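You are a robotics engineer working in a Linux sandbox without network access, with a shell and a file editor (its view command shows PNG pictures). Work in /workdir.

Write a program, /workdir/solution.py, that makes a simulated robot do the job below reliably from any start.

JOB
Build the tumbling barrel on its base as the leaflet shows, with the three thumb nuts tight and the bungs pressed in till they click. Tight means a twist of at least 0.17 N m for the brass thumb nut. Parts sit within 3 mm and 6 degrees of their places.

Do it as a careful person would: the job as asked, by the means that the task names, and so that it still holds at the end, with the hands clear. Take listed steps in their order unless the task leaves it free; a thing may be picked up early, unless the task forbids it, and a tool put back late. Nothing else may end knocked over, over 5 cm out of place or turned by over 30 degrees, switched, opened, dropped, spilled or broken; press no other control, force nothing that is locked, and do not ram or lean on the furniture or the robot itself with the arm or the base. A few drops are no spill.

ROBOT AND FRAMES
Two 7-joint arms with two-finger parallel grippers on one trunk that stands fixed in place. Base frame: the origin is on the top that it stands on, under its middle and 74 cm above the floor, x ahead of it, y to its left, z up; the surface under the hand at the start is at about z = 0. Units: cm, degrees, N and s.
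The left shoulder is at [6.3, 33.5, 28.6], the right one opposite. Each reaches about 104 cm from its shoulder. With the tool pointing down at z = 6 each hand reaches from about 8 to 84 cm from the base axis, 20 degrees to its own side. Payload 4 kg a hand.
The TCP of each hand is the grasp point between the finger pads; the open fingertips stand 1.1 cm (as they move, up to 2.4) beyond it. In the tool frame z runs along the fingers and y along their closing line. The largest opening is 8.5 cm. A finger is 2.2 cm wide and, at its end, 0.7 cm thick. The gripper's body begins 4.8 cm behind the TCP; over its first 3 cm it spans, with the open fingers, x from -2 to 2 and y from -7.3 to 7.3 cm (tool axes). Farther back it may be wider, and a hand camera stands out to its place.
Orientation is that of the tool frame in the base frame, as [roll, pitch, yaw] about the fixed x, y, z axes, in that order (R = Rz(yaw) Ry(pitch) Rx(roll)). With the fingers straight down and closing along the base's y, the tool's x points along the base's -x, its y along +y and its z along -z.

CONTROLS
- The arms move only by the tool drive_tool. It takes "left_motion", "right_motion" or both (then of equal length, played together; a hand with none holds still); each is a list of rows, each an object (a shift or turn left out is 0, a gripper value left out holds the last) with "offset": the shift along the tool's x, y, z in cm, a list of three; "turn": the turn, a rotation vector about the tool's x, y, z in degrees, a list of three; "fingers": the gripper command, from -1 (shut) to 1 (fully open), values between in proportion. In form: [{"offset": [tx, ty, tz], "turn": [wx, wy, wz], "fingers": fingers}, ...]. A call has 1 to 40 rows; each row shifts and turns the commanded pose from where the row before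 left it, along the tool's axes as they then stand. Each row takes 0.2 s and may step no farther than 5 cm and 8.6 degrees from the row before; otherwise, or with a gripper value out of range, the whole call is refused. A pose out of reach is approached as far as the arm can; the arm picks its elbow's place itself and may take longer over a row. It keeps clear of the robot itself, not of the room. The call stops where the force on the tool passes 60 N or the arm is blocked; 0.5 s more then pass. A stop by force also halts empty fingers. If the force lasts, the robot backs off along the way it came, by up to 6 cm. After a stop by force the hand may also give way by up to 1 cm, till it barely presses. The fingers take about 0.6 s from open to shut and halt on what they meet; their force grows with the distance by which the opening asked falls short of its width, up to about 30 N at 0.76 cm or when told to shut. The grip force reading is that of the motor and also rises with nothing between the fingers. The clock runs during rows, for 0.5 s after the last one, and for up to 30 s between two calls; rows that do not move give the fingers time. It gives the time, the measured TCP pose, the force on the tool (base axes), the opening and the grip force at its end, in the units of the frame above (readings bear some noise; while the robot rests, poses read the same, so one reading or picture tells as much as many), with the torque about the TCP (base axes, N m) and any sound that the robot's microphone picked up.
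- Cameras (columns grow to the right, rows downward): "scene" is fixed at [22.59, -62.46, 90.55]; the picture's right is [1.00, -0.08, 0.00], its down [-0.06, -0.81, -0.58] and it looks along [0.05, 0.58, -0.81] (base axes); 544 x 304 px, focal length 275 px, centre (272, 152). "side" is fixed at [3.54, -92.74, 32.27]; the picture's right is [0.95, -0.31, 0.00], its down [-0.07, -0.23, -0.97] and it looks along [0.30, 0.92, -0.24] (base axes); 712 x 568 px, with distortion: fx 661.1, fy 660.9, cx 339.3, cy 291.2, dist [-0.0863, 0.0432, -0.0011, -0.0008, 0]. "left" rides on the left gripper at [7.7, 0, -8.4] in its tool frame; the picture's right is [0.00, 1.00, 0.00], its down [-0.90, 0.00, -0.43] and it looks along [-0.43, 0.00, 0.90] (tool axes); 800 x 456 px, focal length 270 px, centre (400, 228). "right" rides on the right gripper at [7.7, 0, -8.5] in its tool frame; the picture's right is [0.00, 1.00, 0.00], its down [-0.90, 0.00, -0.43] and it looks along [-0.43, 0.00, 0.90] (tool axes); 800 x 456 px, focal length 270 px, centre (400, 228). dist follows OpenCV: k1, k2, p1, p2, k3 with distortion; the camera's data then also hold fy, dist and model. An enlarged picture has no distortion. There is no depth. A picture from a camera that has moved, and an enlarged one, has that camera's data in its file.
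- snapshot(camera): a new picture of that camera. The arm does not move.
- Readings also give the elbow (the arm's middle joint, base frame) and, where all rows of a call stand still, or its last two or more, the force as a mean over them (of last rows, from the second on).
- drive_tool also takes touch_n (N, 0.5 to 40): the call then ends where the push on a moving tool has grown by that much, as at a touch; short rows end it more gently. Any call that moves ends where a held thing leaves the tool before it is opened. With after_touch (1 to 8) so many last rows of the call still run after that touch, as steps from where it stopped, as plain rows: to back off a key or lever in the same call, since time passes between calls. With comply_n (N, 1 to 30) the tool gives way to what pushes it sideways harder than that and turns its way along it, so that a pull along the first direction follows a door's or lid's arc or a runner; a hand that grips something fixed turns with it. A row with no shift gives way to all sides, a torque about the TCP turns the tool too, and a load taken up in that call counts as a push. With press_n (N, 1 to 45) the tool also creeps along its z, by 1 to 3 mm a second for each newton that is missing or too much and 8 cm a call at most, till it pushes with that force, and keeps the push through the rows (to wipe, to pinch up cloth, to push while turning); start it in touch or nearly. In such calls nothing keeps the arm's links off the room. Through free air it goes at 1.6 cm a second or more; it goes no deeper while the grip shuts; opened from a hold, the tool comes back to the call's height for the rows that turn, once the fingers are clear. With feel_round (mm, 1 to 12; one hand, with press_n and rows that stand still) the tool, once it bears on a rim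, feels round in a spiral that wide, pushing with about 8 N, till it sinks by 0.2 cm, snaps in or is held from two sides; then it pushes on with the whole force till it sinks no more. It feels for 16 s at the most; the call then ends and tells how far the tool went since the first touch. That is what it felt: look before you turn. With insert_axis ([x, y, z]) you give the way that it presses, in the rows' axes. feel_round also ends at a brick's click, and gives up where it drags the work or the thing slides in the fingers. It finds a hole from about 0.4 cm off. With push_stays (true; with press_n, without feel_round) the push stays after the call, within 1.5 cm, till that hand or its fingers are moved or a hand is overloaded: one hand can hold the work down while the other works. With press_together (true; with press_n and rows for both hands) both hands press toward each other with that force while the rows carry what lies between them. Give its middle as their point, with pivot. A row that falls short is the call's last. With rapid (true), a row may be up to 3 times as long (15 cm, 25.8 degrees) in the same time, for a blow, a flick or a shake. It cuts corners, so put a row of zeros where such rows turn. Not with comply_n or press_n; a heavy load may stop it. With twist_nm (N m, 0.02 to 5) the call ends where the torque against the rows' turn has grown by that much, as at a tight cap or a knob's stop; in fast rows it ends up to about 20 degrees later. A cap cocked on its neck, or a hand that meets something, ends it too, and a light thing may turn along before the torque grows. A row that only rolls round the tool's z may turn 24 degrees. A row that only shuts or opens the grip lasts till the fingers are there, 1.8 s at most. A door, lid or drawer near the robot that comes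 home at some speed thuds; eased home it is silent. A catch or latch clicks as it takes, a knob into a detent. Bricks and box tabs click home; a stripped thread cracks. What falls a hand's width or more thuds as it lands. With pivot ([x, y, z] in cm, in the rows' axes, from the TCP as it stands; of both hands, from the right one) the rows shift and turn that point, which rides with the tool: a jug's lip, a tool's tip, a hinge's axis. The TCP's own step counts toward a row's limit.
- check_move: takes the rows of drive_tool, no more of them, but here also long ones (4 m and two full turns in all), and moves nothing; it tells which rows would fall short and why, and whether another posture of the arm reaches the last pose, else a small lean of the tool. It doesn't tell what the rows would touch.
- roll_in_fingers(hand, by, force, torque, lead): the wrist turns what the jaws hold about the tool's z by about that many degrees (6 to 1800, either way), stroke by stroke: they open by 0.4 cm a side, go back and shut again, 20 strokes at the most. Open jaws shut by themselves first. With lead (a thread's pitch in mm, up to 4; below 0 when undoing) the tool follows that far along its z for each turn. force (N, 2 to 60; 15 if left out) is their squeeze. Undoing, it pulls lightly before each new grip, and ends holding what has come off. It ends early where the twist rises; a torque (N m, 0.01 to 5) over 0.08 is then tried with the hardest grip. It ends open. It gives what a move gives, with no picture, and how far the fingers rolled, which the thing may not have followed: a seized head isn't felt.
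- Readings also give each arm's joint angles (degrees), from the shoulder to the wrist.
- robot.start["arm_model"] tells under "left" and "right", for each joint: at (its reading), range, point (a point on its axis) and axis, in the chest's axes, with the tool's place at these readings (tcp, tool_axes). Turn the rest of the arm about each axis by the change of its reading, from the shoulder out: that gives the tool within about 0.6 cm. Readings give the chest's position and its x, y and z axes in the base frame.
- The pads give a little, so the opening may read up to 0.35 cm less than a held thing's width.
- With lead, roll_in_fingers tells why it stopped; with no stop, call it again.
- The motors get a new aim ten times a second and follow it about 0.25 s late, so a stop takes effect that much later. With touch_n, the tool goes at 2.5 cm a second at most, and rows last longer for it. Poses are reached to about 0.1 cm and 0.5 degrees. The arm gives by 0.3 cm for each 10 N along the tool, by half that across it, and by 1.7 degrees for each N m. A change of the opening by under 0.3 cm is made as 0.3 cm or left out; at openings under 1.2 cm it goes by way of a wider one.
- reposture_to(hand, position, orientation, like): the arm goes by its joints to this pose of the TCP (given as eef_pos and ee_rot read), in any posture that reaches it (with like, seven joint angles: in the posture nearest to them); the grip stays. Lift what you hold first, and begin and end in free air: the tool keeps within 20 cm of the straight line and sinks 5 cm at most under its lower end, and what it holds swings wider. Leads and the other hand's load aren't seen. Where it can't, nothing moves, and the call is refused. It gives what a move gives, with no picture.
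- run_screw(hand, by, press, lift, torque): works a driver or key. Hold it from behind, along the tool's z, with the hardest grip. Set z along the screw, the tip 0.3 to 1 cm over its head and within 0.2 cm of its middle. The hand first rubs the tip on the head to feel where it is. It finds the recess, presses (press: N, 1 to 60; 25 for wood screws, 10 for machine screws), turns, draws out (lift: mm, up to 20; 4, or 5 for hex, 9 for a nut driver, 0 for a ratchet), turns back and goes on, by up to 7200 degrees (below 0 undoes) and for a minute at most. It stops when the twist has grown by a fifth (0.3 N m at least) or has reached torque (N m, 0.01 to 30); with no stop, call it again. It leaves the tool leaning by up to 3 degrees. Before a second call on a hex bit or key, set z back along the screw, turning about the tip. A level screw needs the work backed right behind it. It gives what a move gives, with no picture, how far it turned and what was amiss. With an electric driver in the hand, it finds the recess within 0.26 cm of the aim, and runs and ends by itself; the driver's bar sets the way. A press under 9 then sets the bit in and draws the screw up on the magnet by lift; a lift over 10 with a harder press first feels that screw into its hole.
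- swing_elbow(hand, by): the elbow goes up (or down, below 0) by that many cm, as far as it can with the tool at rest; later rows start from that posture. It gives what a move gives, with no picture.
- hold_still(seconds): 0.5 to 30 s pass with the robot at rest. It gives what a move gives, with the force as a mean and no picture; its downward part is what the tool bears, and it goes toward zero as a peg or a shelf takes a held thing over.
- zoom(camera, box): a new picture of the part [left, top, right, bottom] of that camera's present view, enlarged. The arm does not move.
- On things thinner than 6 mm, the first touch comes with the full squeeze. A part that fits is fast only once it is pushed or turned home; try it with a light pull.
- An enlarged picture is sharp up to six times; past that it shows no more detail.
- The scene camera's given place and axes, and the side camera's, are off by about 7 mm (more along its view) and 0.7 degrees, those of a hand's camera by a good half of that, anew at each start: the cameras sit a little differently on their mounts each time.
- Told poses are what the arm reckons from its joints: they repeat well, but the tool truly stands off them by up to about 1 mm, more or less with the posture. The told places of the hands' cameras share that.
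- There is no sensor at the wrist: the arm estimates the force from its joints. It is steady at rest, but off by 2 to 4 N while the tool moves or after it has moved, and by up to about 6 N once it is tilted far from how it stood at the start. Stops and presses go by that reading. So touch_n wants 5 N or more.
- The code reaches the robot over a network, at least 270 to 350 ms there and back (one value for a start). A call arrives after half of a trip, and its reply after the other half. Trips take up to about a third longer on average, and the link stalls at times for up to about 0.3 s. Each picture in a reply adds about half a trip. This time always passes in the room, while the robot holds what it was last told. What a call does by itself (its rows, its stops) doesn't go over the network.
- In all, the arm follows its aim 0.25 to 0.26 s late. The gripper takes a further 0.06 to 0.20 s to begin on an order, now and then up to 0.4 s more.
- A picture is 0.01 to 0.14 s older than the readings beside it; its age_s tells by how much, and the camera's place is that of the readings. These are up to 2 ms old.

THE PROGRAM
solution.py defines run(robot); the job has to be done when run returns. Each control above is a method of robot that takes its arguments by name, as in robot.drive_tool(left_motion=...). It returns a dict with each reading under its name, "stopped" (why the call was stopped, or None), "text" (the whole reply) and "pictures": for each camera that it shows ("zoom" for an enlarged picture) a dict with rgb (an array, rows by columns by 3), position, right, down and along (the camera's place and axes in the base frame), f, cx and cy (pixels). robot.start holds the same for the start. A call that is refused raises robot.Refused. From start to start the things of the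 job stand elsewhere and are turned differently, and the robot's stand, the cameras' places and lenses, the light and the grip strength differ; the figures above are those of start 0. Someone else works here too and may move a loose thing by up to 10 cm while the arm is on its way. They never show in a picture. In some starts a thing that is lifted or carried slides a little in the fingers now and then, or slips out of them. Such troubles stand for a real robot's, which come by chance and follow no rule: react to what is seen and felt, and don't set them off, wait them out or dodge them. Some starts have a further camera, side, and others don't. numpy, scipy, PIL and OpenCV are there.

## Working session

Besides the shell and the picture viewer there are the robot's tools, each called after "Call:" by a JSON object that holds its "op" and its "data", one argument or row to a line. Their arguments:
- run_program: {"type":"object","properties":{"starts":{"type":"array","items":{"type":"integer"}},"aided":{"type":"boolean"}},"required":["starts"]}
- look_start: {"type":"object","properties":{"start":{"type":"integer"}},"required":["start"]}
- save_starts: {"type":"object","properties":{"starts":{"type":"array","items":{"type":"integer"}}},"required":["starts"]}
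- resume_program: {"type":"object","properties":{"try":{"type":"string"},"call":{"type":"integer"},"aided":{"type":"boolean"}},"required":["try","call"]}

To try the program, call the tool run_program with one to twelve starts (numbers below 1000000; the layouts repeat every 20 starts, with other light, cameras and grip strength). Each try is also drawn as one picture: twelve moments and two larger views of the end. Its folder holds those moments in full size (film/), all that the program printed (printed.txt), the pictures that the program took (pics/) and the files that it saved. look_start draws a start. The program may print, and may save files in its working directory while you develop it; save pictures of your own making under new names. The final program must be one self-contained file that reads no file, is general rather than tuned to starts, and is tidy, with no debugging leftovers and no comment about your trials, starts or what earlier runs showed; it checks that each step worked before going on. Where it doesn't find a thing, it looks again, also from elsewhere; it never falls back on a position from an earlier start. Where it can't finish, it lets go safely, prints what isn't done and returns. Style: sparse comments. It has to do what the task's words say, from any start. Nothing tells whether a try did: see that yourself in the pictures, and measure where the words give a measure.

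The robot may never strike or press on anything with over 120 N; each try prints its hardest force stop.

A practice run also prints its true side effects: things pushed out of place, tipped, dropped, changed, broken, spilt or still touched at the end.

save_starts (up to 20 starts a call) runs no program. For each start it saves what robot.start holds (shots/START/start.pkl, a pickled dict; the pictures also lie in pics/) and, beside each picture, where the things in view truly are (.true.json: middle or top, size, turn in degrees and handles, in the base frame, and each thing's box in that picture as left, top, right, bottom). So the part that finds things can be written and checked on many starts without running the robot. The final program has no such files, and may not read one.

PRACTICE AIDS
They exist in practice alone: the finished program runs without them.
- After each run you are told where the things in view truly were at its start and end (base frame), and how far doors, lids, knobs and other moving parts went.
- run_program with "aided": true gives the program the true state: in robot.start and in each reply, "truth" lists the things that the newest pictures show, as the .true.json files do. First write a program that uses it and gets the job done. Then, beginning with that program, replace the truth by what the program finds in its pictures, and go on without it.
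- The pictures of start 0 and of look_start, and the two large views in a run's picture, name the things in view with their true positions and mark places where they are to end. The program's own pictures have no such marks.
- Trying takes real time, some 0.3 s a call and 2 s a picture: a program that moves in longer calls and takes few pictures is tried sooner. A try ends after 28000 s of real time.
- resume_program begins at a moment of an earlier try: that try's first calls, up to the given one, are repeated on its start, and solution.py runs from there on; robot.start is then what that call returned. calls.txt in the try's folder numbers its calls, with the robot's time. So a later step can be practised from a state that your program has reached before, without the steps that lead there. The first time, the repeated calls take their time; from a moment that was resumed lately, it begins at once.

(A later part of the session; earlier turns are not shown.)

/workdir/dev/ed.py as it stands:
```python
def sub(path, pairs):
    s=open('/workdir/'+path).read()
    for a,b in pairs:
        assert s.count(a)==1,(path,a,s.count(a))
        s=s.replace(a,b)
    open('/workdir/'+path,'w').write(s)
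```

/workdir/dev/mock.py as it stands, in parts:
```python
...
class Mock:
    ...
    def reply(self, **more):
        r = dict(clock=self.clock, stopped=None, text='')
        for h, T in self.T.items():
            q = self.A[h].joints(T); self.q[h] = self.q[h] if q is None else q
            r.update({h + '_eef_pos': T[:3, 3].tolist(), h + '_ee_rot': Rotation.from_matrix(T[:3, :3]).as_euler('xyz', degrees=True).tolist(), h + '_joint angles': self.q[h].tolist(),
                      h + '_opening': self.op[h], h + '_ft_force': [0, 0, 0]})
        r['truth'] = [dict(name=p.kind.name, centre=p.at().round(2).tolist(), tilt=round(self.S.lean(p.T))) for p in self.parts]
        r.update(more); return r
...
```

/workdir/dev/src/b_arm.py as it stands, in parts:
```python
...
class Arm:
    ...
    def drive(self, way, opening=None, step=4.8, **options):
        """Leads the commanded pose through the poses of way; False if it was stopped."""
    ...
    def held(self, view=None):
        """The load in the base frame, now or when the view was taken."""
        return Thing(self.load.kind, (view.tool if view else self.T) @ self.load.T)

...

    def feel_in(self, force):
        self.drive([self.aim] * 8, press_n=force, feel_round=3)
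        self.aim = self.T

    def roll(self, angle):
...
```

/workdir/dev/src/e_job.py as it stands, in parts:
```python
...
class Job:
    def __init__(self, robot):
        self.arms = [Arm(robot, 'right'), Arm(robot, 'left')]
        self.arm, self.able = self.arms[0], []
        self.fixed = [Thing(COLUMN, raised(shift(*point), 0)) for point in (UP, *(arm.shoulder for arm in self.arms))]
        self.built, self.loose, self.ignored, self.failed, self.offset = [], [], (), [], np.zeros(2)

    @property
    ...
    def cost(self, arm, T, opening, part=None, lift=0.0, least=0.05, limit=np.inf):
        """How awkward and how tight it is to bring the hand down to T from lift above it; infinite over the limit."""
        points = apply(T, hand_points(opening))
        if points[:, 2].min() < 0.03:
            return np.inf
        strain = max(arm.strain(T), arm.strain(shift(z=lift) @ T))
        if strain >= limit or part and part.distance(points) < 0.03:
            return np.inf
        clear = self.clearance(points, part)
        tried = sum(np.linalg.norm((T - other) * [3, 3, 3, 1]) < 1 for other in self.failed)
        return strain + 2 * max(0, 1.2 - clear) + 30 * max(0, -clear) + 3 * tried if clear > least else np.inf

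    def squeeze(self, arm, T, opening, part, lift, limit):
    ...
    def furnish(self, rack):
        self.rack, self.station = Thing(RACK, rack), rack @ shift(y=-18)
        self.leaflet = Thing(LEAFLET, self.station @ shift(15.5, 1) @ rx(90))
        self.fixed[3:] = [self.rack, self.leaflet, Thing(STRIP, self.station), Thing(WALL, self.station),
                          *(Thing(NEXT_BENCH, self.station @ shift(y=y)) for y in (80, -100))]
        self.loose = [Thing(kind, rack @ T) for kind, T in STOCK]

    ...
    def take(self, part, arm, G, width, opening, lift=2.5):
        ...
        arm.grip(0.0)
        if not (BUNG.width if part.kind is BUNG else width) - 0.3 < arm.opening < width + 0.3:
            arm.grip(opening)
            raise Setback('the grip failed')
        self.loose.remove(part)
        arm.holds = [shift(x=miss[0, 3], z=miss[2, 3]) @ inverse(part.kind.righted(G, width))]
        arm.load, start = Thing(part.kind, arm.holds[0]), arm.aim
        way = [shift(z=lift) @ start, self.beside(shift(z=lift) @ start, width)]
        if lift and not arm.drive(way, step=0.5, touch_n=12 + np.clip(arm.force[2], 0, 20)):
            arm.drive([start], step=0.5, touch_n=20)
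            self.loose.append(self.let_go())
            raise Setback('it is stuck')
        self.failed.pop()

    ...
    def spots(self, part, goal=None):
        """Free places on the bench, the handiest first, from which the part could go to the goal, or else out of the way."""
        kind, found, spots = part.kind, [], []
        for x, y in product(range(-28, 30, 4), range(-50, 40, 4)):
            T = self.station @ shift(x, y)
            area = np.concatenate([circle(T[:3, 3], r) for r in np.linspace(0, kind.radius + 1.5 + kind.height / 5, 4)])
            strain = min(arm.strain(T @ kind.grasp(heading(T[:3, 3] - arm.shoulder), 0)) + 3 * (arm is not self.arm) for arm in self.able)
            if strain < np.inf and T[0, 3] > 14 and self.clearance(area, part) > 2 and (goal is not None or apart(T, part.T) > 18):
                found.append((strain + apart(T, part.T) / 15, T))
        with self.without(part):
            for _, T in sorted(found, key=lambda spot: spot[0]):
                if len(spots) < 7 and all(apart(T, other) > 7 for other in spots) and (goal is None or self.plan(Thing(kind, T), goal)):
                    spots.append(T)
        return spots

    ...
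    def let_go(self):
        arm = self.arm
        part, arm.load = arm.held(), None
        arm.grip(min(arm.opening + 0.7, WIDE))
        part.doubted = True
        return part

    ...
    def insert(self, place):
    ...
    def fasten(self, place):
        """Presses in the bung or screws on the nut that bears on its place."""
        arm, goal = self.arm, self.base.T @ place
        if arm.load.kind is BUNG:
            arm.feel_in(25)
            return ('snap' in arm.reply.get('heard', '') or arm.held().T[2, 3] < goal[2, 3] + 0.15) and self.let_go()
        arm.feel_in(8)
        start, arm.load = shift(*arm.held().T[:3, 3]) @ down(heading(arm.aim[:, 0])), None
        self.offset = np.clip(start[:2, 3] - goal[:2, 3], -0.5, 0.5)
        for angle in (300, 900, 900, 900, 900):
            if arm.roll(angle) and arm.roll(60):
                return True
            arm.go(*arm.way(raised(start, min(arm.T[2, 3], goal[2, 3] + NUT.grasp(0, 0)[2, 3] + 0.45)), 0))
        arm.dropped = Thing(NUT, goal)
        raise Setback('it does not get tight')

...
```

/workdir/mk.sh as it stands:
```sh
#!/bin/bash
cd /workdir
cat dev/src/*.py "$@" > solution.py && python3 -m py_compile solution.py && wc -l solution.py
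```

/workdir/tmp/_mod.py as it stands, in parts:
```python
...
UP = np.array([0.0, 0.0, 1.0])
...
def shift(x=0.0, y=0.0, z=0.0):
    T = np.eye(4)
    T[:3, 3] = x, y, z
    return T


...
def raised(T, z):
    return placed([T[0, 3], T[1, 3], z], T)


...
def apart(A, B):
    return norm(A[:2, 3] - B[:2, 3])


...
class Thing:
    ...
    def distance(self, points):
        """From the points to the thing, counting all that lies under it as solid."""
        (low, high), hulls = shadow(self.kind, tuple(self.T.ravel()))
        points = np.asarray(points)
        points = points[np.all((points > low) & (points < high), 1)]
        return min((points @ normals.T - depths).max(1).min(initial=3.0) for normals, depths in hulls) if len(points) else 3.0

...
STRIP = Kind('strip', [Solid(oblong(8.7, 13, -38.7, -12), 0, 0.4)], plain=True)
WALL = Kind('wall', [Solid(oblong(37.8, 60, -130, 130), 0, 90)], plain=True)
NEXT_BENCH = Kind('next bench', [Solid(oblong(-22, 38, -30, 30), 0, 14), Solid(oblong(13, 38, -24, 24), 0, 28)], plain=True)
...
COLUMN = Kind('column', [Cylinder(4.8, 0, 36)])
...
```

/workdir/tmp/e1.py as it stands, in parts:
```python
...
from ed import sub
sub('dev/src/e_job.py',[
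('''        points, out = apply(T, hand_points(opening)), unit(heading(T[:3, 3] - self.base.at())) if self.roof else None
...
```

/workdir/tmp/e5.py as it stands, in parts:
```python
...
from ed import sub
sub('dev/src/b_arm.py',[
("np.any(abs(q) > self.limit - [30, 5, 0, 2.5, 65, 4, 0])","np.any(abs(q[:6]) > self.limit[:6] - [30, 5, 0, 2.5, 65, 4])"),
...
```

```bash
cd /workdir; cat > tmp/e.py <<'EOF'
import sys; sys.path.insert(0,'dev')
from ed import sub
sub('dev/src/b_arm.py',[
('''    def feel_in(self, force):
        self.drive([self.aim] * 8, press_n=force, feel_round=3)
        self.aim = self.T
''','''    def press(self, force, **options):
        """Presses along the fingers; True if something clicked."""
        self.drive([self.aim] * 10, press_n=force, **options)
        self.aim = self.T
        return 'snap' in self.reply.get('heard', '')

    def pull(self, *way):
        """Draws the load lightly along the way; False if it is held fast."""
        return self.drive(way, step=0.5, touch_n=12 + np.clip(self.force[2], 0, 20))
'''),
])
sub('dev/src/e_job.py',[
('''        if lift and not arm.drive(way, step=0.5, touch_n=12 + np.clip(arm.force[2], 0, 20)):
''','''        if lift and not arm.pull(*way):
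'''),
('''            arm.feel_in(25)
            return ('snap' in arm.reply.get('heard', '') or arm.held().T[2, 3] < goal[2, 3] + 0.15) and self.let_go()
        arm.feel_in(8)
''','''            home = (arm.press(30) or arm.press(30, feel_round=3)
                    or arm.held().T[2, 3] < goal[2, 3] + 0.2 and not arm.pull(shift(z=1) @ arm.aim))
            return home and self.let_go()
        arm.press(8, feel_round=3)
'''),
('for angle in (300, 900, 900, 900, 900):','for angle in [300] + 6 * [900]:'),
('''        return strain + 2 * max(0, 1.2 - clear) + 30 * max(0, -clear) + 3 * tried if clear > least else np.inf
''','''        cramped = 3 * sum(3 - column.distance(points) for column in self.columns)
        return strain + cramped + 2 * max(0, 1.2 - clear) + 30 * max(0, -clear) + 3 * tried if clear > least else np.inf
'''),
('''        self.fixed = [Thing(COLUMN, raised(shift(*point), 0)) for point in (UP, *(arm.shoulder for arm in self.arms))]
        self.built, self.loose, self.ignored, self.failed, self.offset = [], [], (), [], np.zeros(2)
''','''        self.columns = [Thing(COLUMN, raised(shift(*point), 0)) for point in (UP, *(arm.shoulder for arm in self.arms))]
        self.fixed, self.built, self.loose = self.columns, [], []
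        self.ignored, self.failed, self.offset = (), [], np.zeros(2)
'''),
('''        self.fixed[3:] = [self.rack, self.leaflet, Thing(STRIP, self.station), Thing(WALL, self.station),
                          *(Thing(NEXT_BENCH, self.station @ shift(y=y)) for y in (80, -100))]
''','''        self.fixed = [*self.columns, self.rack, self.leaflet, Thing(STRIP, self.station), Thing(WALL, self.station),
                      *(Thing(NEXT_BENCH, self.station @ shift(y=y)) for y in (80, -100))]
'''),
('''                found.append((strain + apart(T, part.T) / 15, T))
''','''                cramped = sum(max(0, 26 - apart(T, column.T)) for column in self.columns)
                found.append((strain + cramped + apart(T, part.T) / 15, T))
'''),
])
EOF
python3 tmp/e.py; sed -n 1,40p dev/res.py; grep -n "feel_in\|fixed" dev/*.py | grep -v "^dev/src" | head; sed -n 1,370p dev/src/d_view.py | head -190
```

```text
# dev overlay: goes on from the state recorded in an earlier try; _FROM = (run, call of the record)
def _restore(robot):
    src, call = _FROM
    n, recs = int(src.split('start')[1]), []
    with open('/workdir/runs/%s/views.pkl' % src, 'rb') as f:
        while not recs or recs[-1]['call'] < call: recs.append(_pk.load(f))
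    robot.start = _pk.load(open('/workdir/shots/%d/start.pkl' % (n % 20), 'rb'))
    job, rec = Job(robot), recs[-1]
    K = {k.name: k for k in globals().values() if isinstance(k, Kind)}
    K['mast'] = K['shoulder'] = K['column']; K['fittings'] = K['strip']
    for k in ('fixed', 'built', 'loose'): setattr(job, k, [Thing(K[a], T) for a, T in rec['world'][k]])
    job.base, job.rack = job.built[0], job.fixed[3]; job.station = job.rack.T @ shift(y=-18)
    job.fixed[5:] = [Thing(STRIP, job.station), Thing(WALL, job.station), *(Thing(NEXT_BENCH, job.station @ shift(y=y)) for y in (80, -100))]
    import re
    text = open('/workdir/runs/%s/log.txt' % src).read()
    for arm in job.arms:
        m = re.search(r'> calibrate %s.*?  error \[(.*?)\] \[(.*?)\] base .*? lean [\d.]+ (None|\[(.*?)\]) (\w+)' % arm.name, text, re.S)
        if m and m[5] == 'True':
            v = lambda t: np.array(t.split(), float)
            arm.error, arm.wood = shift(*v(m[1])) @ turn(v(m[2])), v(m[4]); job.able.append(arm)
        if arm.name == rec['hand']: job.arm = arm
    reply = robot.hold_still(seconds=0.5)
    for arm in job.arms: arm.read(reply); arm.aim = arm.T
    for part in job.loose: part.doubted = lean(part.T) > 8
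    job.loose = [p for p in job.loose if not any(p.kind is q.kind and q is not p and norm(p.at() - q.at()) < 0 for q in job.loose)]
    _JOB[0] = job
    return job
def run(robot):
    _wrap(robot)
    job = _restore(robot)
    job.rise()
    f = robot.drive_tool
    def g(**kw):
        if _CALLS[0] > 400: raise SystemExit('call cap')
        return f(**kw)
    robot.drive_tool = g
    try:
        todo = [(kind, place) for kind, places in STEPS for place in places if not job.filled(kind, place)]
        for kind, place in todo[:_COUNT]: job.mount(kind, place)
dev/c2.py:24:            ok=S.calibrate(arm,V,base,things(S,W['fixed']+W['loose']))
dev/data.py:42:    for k in ('fixed','built','loose'): setattr(J,k,things(S,rec['world'][k]))
dev/data.py:43:    J.base=J.built[0]; J.rack=next(t for t in J.fixed if t.kind is S.RACK); J.station=J.rack.T@S.shift(y=-18); J.arm=next(a for a in J.arms if a.name==rec['hand'])
dev/dbg.py:31:             world={k: [(t.kind.name, t.T) for t in getattr(job, k)] for k in ('fixed', 'built', 'loose')} if job else None)
dev/f4.py:14:        ok=S.calibrate(a,vs,base,things(S,W['fixed']+W['loose']))
dev/g1.py:6:    im=draw(v,[base,held],J.built[1:]+[held]+J.fixed); im=draw(v,[rod],J.built[1:]+[held],(255,0,0),im); ims+=[v.rgb,im]
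dev/h2.py:7:    R=[d for d in recs(run) if d['world'] and d['wood'] is not None and len(d['world']['fixed'])>3 and len(d['world']['built'])<12]
dev/h2.py:9:        A[d['hand']].error=d['error']; v=view(S,A,d); W=sum((things(S,d['world'][k]) for k in ('fixed','built','loose')),[])
dev/mock.py:20:        self.fixed = [self.base, S.Thing(S.RACK, K), S.Thing(S.LEAFLET, pickle.load(open('/workdir/dev/leaflet.pkl', 'rb'))[n % 20]), S.Thing(S.STRIP, B)]
dev/mock.py:61:            for t in self.fixed + self.parts:


# ---------------------------------------------------------------- pictures

WAYS, COARSE = 12, 6


class View:
    def __init__(self, arm, picture):
        self.arm, self.rgb = arm, np.asarray(picture['rgb'], np.float32)
        self.size = np.array(self.rgb.shape[1::-1])
        self.f, self.centre = picture['f'], np.array([picture['cx'], picture['cy']]) - 0.5
        self.told = shift(*picture['position'])
        self.told[:3, :3] = Rotation.from_matrix(np.array([picture['right'], picture['down'], picture['along']]).T).as_matrix()
        self.tool = self.told @ inverse(MOUNT)
        self.fingers = fingers(self.tool, arm.opening)
        self.tone, self.depths = np.log(self.rgb + 25), None

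    @property
    def camera(self):
        return self.told @ self.arm.error

    def project(self, points, camera=None):
        seen = apply(inverse(self.camera if camera is None else camera), points)
        return self.centre + self.f * seen[..., :2] / np.maximum(seen[..., 2:], 1e-3)

    @property
    def eye(self):
        return self.camera[:3, 3]

    def rays(self, pixels):
        rays = np.insert((pixels - self.centre) / self.f, 2, 1, -1) @ self.camera[:3, :3].T
        return rays / norm(rays)[..., None]

    def cast(self, pixel, z):
        """Where the ray through a pixel is at the height z."""
        ray = self.rays(pixel)
        return self.eye + ray * (z - self.eye[2]) / min(ray[2], -1e-3)

    def inside(self, pixels):
        return np.all((pixels > 4) & (pixels < self.size - 5), -1)

    def shows(self, points, things=()):
        shown = self.inside(self.project(points))
        for thing in [*self.fingers, *things]:
            shown[shown] = ~thing.hides(self.eye, points[shown])
        return shown

    def sound(self, things):
        """Notes on a coarse grid how far one can see before known things are in the way."""
        pixels = np.indices(self.size // COARSE + 1).T * COARSE
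        ends = self.eye + 100 * self.rays(pixels.reshape(-1, 2))
        depths = 100 * np.min([thing.cuts(self.eye, ends) for thing in [*self.fingers, *things]], 0)
        self.depths = cv2.erode(depths.reshape(pixels.shape[:2]), np.ones((2, 2)), anchor=(0, 0))

    def pixel_of(self, points):
        return np.moveaxis(np.clip(self.project(points) + 0.5, 0, self.size - 1).astype(int), -1, 0)[::-1]

    def bare(self, points):
        """Which points are in the picture and in front of the known things."""
        return self.inside(self.project(points)) & (norm(points - self.eye) + 0.1 < self.depths[tuple(self.pixel_of(points) // COARSE)])

    def outline(self, thing, others=()):
        """The visible samples of a thing's edges and their directions, in its own frame."""
        edges, eye = thing.kind.edges, apply(inverse(thing.T), self.eye)
        one, other = (np.sum(edges[:, i:i + 3] * (eye - edges[:, :3]), 1) > 0 for i in (6, 9))
        edges = edges[(one != other) | (one & (edges[:, 12] > 0))]
        edges = edges[self.shows(apply(thing.T, edges[:, :3]), {thing, *others})]
        return edges[:, :3], edges[:, 3:6]

    def across(self, points, directions):
        """The pixels of edge samples and the unit normals of the edges there."""
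        pixels = self.project(points)
        along = self.project(points + 0.01 * directions) - pixels
        return pixels, along[..., ::-1] * [1, -1] / (norm(along)[..., None] + 1e-9)

    @cached_property
    def hues(self):
        return -np.diff(np.log(cv2.GaussianBlur(self.rgb, (0, 0), 0.8) + 10))

    def hues_at(self, points):
        return self.hues[tuple(self.pixel_of(points))]

    def tinted(self, kind, points):
        hues = self.hues_at(points) - self.arm.wood
        return np.all((hues > kind.hues[0]) & (hues < kind.hues[1]), -1)

    def patches(self, kind):
        """The middle pixel and the area of each patch that has the kind's colour; discs that touch count singly."""
        mask = cv2.inRange(self.hues - self.arm.wood, *kind.hues)
        mask = cv2.morphologyEx(mask, cv2.MORPH_CLOSE, np.ones((3, 3), np.uint8))
        _, labels, stats, middles = cv2.connectedComponentsWithStats(mask)
        for label in 1 + np.flatnonzero(stats[1:, 4] > 20):
            area, cores = stats[label, 4], []
            radius = kind.radius * self.f / apply(inverse(self.camera), self.cast(middles[label], 1))[2]
            if area > 4 * radius ** 2 and kind is not PLATE:
                depth = cv2.distanceTransform(np.uint8(binary_fill_holes(labels == label)), cv2.DIST_L2, 3)
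                cores = cv2.connectedComponentsWithStats(np.uint8(depth > 0.8 * max(radius, depth.max())))[3][1:]
            yield from ((core, area / len(cores)) for core in cores) if len(cores) > 1 else [(middles[label], area)]

    @cached_property
    def contours(self):
        """Edge pixels, and the direction across them in steps of 180 / WAYS degrees."""
        soft = cv2.GaussianBlur(self.tone, (0, 0), 1.0)
        gx, gy = cv2.Sobel(soft, -1, 1, 0) * 125, cv2.Sobel(soft, -1, 0, 1) * 125
        floor = max(9, 2.2 * np.median(np.hypot(gx, gy).max(2)))
        on = cv2.Canny(gx.astype(np.int16), gy.astype(np.int16), floor, 2 * floor, L2gradient=True) > 0
        return on, np.angle(np.sum((gx + 1j * gy) ** 2, 2)) * WAYS / (2 * np.pi)

    @cached_property
    def gaps(self):
        on, way = self.contours
        return np.array([cv2.distanceTransform(np.uint8(~on | (abs((way - i + WAYS / 2) % WAYS - WAYS / 2) > 1.1)), cv2.DIST_L2, 3)
                         for i in range(WAYS)])

    @cached_property
    def strokes(self):
        """The rays through both ends of each straight edge."""
        found = [cv2.HoughLinesP(np.uint8(gaps == 0), 1, np.radians(0.5), 20, minLineLength=30, maxLineGap=5) for gaps in self.gaps]
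        return self.rays(np.concatenate([lines.reshape(-1, 2, 2) for lines in found if lines is not None]))

    def gap(self, pixels, normals):
        """How far the pixels are from an edge that runs their way."""
        way = np.round(np.arctan2(normals[..., 1], normals[..., 0]) * WAYS / np.pi).astype(int) % WAYS
        column, row = (np.clip(pixels[..., i] + 0.5, 0, self.size[i] - 1).astype(int) for i in (0, 1))
        return self.gaps[way, row, column]

    def nearest_edge(self, pixels, normals, slack):
        """The signed distance to the edge near each pixel, and how clear it is (0 to 1)."""
        steps = np.arange(-12, 12.1, 0.5)
        grid = (pixels[:, None, None] + normals[:, None, None] * steps[:, None, None]
                + normals[:, None, None, ::-1] * [1, -1] * np.arange(-2, 3)[:, None]).astype(np.float32)
        tones = cv2.remap(self.tone, grid.reshape(len(pixels), -1, 2), None, cv2.INTER_LINEAR, borderMode=cv2.BORDER_REPLICATE)
        slope = 2 * norm(gaussian_filter1d(tones.reshape(*grid.shape[:3], 3).mean(2), 2, 1, order=1))
        before, here, after = slope[:, :-2], slope[:, 1:-1], slope[:, 2:]
        clear = np.where((here > before) & (here >= after), here ** 2 / (here ** 2 + 0.025 ** 2), 0)
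        best = np.arange(len(pixels)), np.argmax(clear * here ** 0.3 * np.exp(-(steps[1:-1] / slack[:, None]) ** 2 / 8), 1)
        bend = np.minimum(before[best] - 2 * here[best] + after[best], -1e-6)
        return steps[1:-1][best[1]] + np.clip(0.25 * (before[best] - after[best]) / bend, -1, 1), clear[best]


def moves(points, pivot):
    """How the points shift with each cm and degree that the frame pivot moves: 6 x n x 3."""
    axes = pivot[:3, :3].T[:, None]
    return np.r_[axes + 0 * points, np.radians(np.cross(axes, points - pivot[:3, 3]))]


def moved(T, pivot, by):
    return pivot @ shift(*by[:3]) @ turn(by[3:]) @ inverse(pivot) @ T


def roam(thing, views, spread, others, pivot):
    """A random search, ever narrower, for the move that lays a thing's edges on those in the views."""
    random, tracks = np.random.default_rng(0), []
    for view in views:
        points, directions = view.outline(thing, others)
        points = apply(thing.T, points)
        pixels, normals = view.across(points, directions @ thing.T[:3, :3].T)
        flow = (view.project(points + 0.01 * moves(points, pivot) * spread[:, None, None]) - pixels) * 100
        tracks.append((view, pixels, normals, flow))
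    reach = np.median(np.concatenate([norm(norm(flow).T) for *_, flow in tracks] + [[1]]))
    trials = random.uniform(-1, 1, (2500, 6))
    for width in np.geomspace(0.25, min(0.06, 0.7 / reach), 7):
        score = sum(np.sum(1 / (1 + (view.gap(pixels + np.tensordot(trials, flow, 1), normals) / (1.2 + 0.4 * width * reach)) ** 2), 1)
                    for view, pixels, normals, flow in tracks) * (1 - 0.02 * np.sum(trials ** 2, 1))
        best = trials[np.argsort(-score)[:40]]
        trials = np.repeat(best, 15, 0) + random.normal(0, 1, (600, 6)) * random.uniform(0.2, 1, (600, 1)) * width
        trials = np.r_[best, trials + 0.6 * (random.permutation(trials) - random.permutation(trials)) * (random.random((600, 1)) < 0.4)]
        trials = np.clip(trials, -1.2, 1.2)
    return best[0] * spread


def fit(thing, views, spread, others=(), pivot=None):
    """The pose, within spread (cm and degrees in the frame pivot), at which a thing's edges meet those
    in the views, and the share of them that do."""
    pivot, spread = placed(thing.at(), thing.T) if pivot is None else pivot, np.array(spread, float)
    others = [other for other in others if other is not thing]
    by, share = roam(thing, views, spread, others, pivot), 0.0
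    for turn_ in range(6):
        T = moved(thing.T, pivot, by)
        if turn_ % 3 == 0:
            outlines = [(view, *view.outline(Thing(thing.kind, T), others)) for view in views]
        rows = []
        for view, points, directions in outlines:
            if len(points):
                points = apply(T, points)
                pixels, normals = view.across(points, directions @ T[:3, :3].T)
                slack = np.hypot(0.7, 0.025 * view.f / norm(points - view.eye))
                miss, clear = view.nearest_edge(pixels, normals, slack)
                slopes = np.sum((view.project(points + 0.01 * moves(points, pivot)) - pixels) * normals, 2).T * 100
```

```bash
cd /workdir; sed -n 190,370p dev/src/d_view.py
```

```text
                slopes = np.sum((view.project(points + 0.01 * moves(points, pivot)) - pixels) * normals, 2).T * 100
                rows.append(np.c_[slopes * spread / slack[:, None], miss / slack, clear])
        if sum(map(len, rows)) < 15:
            return thing.T, 0.0
        slopes, miss, clear = np.split(np.concatenate(rows), [6, 7], 1)
        weight = clear / (1 + (miss / 1.5) ** 2) ** 2
        by = by + spread * np.linalg.solve(slopes.T @ (weight * slopes) + 4 * np.eye(6), (slopes.T @ (weight * miss))[:, 0] - 4 * by / spread)
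        share = weight.mean()
    return moved(thing.T, pivot, by), share


def ranked_fits(kind, guesses, views, others, pivot=None):
    """The fits from guesses (pose, spread, handicap) and their shares of edges met, the best first."""
    fits = []
    for T, spread, handicap in guesses:
        T, share = fit(Thing(kind, T), views, spread, others, pivot)
        sunk = max(0, -0.25 - apply(T, kind.corners)[:, 2].min())
        fits.append((T, share, share - handicap - 3 * sunk))
    return [found[:2] for found in sorted(fits, key=lambda found: -found[2])]


def best_fit(*clues):
    return next(iter(ranked_fits(*clues)), (None, 0.0))


def sweep(tops, views, yaws, corner=(5, -100), cells=(140, 320), pitch=0.5):
    """Lays edges that all lie at one height all over a grid. Gives how well they meet those in the views and their pose, best first."""
    grid, pad = np.dstack([*(np.reshape(corner, (2, 1, 1)) + pitch * np.indices(cells)), np.full(cells, tops[:, 2].mean())]), 70
    met, seen = np.zeros((WAYS, *cells), np.float32), np.full(cells, 0.3)
    for view in views:
        shown = view.shows(grid.reshape(-1, 3)).reshape(cells)
        slack = 1.4 * pitch * view.f / norm(grid[shown] - view.eye)
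        seen += shown
        for way in range(WAYS):
            met[way, shown] += np.exp(-(view.gap(*view.across(grid[shown], unit(way * 180 / WAYS))) / slack) ** 2)
    met = np.pad((met - 0.7 * met.mean(0)) / seen, ((0, 0), (pad, pad), (pad, pad))).astype(np.float32)
    scores = []
    for yaw in yaws:
        spots = np.round(apply(rz(yaw), tops[:, :3])[:, :2] / pitch).astype(int) + pad
        ways = np.round((heading(tops[:, 3:6].T) + yaw) * WAYS / 180).astype(int) % WAYS
        scores.append(sum(met[way, i:i + cells[0], j:j + cells[1]] for way, (i, j) in zip(ways, spots)) / len(tops))
    best, which = np.max(scores, 0), np.argmax(scores, 0)
    for i, j in sorted(np.argwhere(best == cv2.dilate(best, np.ones((9, 9)))), key=lambda cell: -best[tuple(cell)]):
        yield best[i, j], shift(*grid[i, j, :2]) @ rz(yaws[which[i, j]])


def crossing(kind, views, near):
    """Where the rays through the kind's patches meet that pass closest to a point; None without two of them."""
    rows = []
    for view in views:
        offs = [np.eye(3) - np.outer(ray, ray) for ray in (view.rays(pixel) for pixel, _ in view.patches(kind))]
        off = min(offs, key=lambda off: norm(off @ (near - view.eye)), default=None)
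        if offs and norm(off @ (near - view.eye)) < kind.radius + 2:
            rows.append(np.c_[off, off @ view.eye])
    if len(rows) > 1:
        return np.linalg.lstsq(*np.hsplit(np.concatenate(rows), [3]), rcond=None)[0][:, 0]


def edges_met(view, points, directions, slack):
    """How well the view bears out each edge sample in space, and whether the sample is bare."""
    bare = view.bare(points)
    return bare * np.exp(-(view.gap(*view.across(points, directions)) * norm(points - view.eye) / view.f / slack) ** 2), bare


def stray_lines(kind, views, things):
    """The ends of straight edges in space that the views agree on, beside the kind's colour and on none of the things."""
    lines = []
    for one, other in combinations(views, 2):
        planes = np.cross(*other.strokes.transpose(1, 0, 2))
        ends = one.eye + (planes @ (other.eye - one.eye) / (one.strokes @ planes.T + 1e-12))[..., None] * one.strokes[:, :, None]
        ends = ends.transpose(0, 2, 1, 3)
        sights = ends.mean(2) - other.eye
        between = np.sum(np.cross(other.strokes[:, 0], sights) * np.cross(sights, other.strokes[:, 1]), 2) > 0
        spans, heights = norm(ends[:, :, 1] - ends[:, :, 0]), ends[..., 2]
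        lines.append(ends[between & (spans > 2.5) & (spans < 1.1 * kind.height) & (heights.min(2) > 0.15) & (heights.max(2) < 17)])
    lines = np.concatenate(lines)
    points, spans = np.linspace(lines[:, 0], lines[:, 1], 9), lines[:, 1] - lines[:, 0]
    met, shown, found = 0, 0, []
    for view in views:
        here, bare = edges_met(view, points, spans + 0 * points, 0.15)
        side = np.cross(spans, points - view.eye)
        side *= 0.3 / norm(side)[..., None]
        met += np.sum(here * np.where(view.tinted(kind, points + side) | view.tinted(kind, points - side), 1, 0.4), 0)
        shown += bare.sum(0)
    for i in np.argsort((15 - met) / np.maximum(shown, 27) * norm(spans) ** 0.5)[:600]:
        if (len(found) < 40 and all(norm(points[4, i] - line.mean(0)) > 0.5 for line in found)
                and any(all(thing.distance([point]) > 0.25 for thing in things) for point in points[1::3, i])):
            found.append(lines[i])
    return found


def stray_points(kind, views, near):
    """Points in space that have the kind's colour wherever they are bare."""
    points = near * [1, 1, 0] + np.random.default_rng(0).uniform((-25, -25, 0), (25, 25, 13), (400000, 3))
    votes = sum(view.bare(points) * np.where(view.tinted(kind, points), 1, -9) for view in views)
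    return points[votes > 1]


def likeness(kind, poses, views, slack):
    """For many poses of a kind's middle, how well the views bear out its edges and its colour."""
    edges, met, shown = kind.edges[::len(kind.edges) // 70 | 1].copy(), 0, 0
    edges[:, 2] -= kind.height / 2
    for view in views:
        eyes = np.einsum('mji,mj->mi', poses[:, :3, :3], view.eye - poses[:, :3, 3])
        one, other = (eyes @ edges[:, i:i + 3].T > np.sum(edges[:, i:i + 3] * edges[:, :3], 1) for i in (6, 9))
        pose, sample = np.nonzero((one != other) | (one & (edges[:, 12] > 0)))
        arms, directions = (np.einsum('kij,kj->ki', poses[pose, :3, :3], edges[sample, i:i + 3]) for i in (0, 3))
        here, bare = edges_met(view, poses[pose, :3, 3] + arms, directions, slack)
        tinted = view.tinted(kind, poses[pose, :3, 3] + 0.7 * arms)
        met += np.bincount(pose, here * (0.4 + 0.6 * tinted) + 0.4 * bare * tinted, len(poses))
        shown += np.bincount(pose, bare, len(poses))
    return met / (shown + 30)


def hone(kind, poses, views, slacks):
    """A random search from many poses of a kind's middle: the best likeness and the pose of the part there."""
    random = np.random.default_rng(0)
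    for slack in slacks:
        score = likeness(kind, poses, views, slack)
        best = poses[np.argsort(-score)[:10]]
        poses = np.r_[best, np.repeat(best, 15, 0) @ many(*random.normal(0, slack, (2, 150, 3)) * [[[0.5, 0.5, 0.8]], [[5, 5, 15]]])]
    return score.max(), best[0] @ shift(z=-kind.height / 2)


def scatter(kind, points, views):
    """Searches for a part that lies anyhow at some of the points."""
    random = np.random.default_rng(0)
    for _ in range(8 if len(points) else 0):
        poses = many(random.choice(points, 1200), Rotation.from_quat(random.normal(size=(1200, 4))).as_rotvec(degrees=True))
        yield hone(kind, poses, views, np.geomspace(1.3, 0.2, 10))


def pick_out(kind, views, near, things):
    """Searches for a long part by its colour or along stray lines."""
    if kind is VANE:
        yield from scatter(kind, stray_points(kind, views, near), views)
    random, corners = np.random.default_rng(0), kind.solids[0].corners - kind.height / 2 * UP
    for (a, b), axis in product(stray_lines(kind, views, things), (2, 0)):
        if (play := np.ptp(corners[:, axis]) - norm(b - a)) > -0.5 or axis == 2:
            offsets, spins = -random.choice(corners, 300), random.uniform(0, 360, (300, 1)) * UP
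            offsets[:, axis] = random.uniform(-0.5, 0.5, 300) * play
            poses = placed((a + b) / 2, along(b - a)) @ many(0 * offsets, spins) @ ry(45 * axis - 90) @ many(offsets, 0 * spins)
            yield hone(kind, poses, views, (0.5, 0.35, 0.2))


def standing(kind, views, near):
    """Searches for a part that stands upright, by its top."""
    for foot in (0, 0.7):
        tops = kind.edges[(kind.edges[:, 2] == kind.height) & (kind.edges[:, 5] == 0)] + foot * np.eye(13)[2]
        found = sweep(tops, views, range(0, kind.turns.step, 15), near[:2] - 15, (200, 200), 0.15)
        yield from (raised(T, foot) for score, T in islice(found, 8) if score > 0.4)


def calibrate(arm, views, base, others):
    """Finds how the camera truly sits on the hand, and the base, from views of the base and of the open fingers.
    Returns whether the views agree."""
    marks, seen = np.array([[*corner, 1.5] for corner in polygon(6, 6)]), []
    for view in views:
        T, _ = max((fit(Thing(BASE, raised(base.T, z)), [view], (1.8, 1.8, 0.7, 0.6, 0.6, 5), others, base.T) for z in (0, -1.1, 1.1)),
                   key=lambda found: found[1])
        T, share = fit(Thing(BASE, T), [view], (0.1, 0.1, 0.3, 1, 1, 0.5), others, T)
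        if share > 0.52:
            seen.append((view, view.project(apply(T, marks))))
    if len(seen) < 4:
        return False
    first, tips = arm.first_view, [(0, y, tip(WIDE)) for y in (-4.26, 4.26)]
    first.fingers = []
    T, share = fit(Thing(PADS, first.tool), [first], (1.2, 1.2, 1.7, 0.1, 0.1, 1), pivot=first.tool)
    pads, weight = first.project(apply(T, tips)), 2 * (share > 0.65)

    def poses(x):
        return shift(*x[:3]) @ turn(x[3:6]), base.T @ shift(*x[6:8]) @ rz(x[8])

    def misses(x):
        error, T = poses(x)
        return np.r_[x / 4, weight * (first.project(apply(first.tool, tips), first.told @ error) - pads).ravel(),
                     np.ravel([view.project(apply(T, marks), view.told @ error) - pixels for view, pixels in seen])]

    found = least_squares(misses, np.zeros(9), loss='soft_l1')
    arm.error, base.T = poses(found.x)
    return np.abs(found.fun[9:]).mean() < 1.2
```

```bash
cd /workdir; ./mk.sh dev/dbg.py
```

```text
1885 solution.py
```

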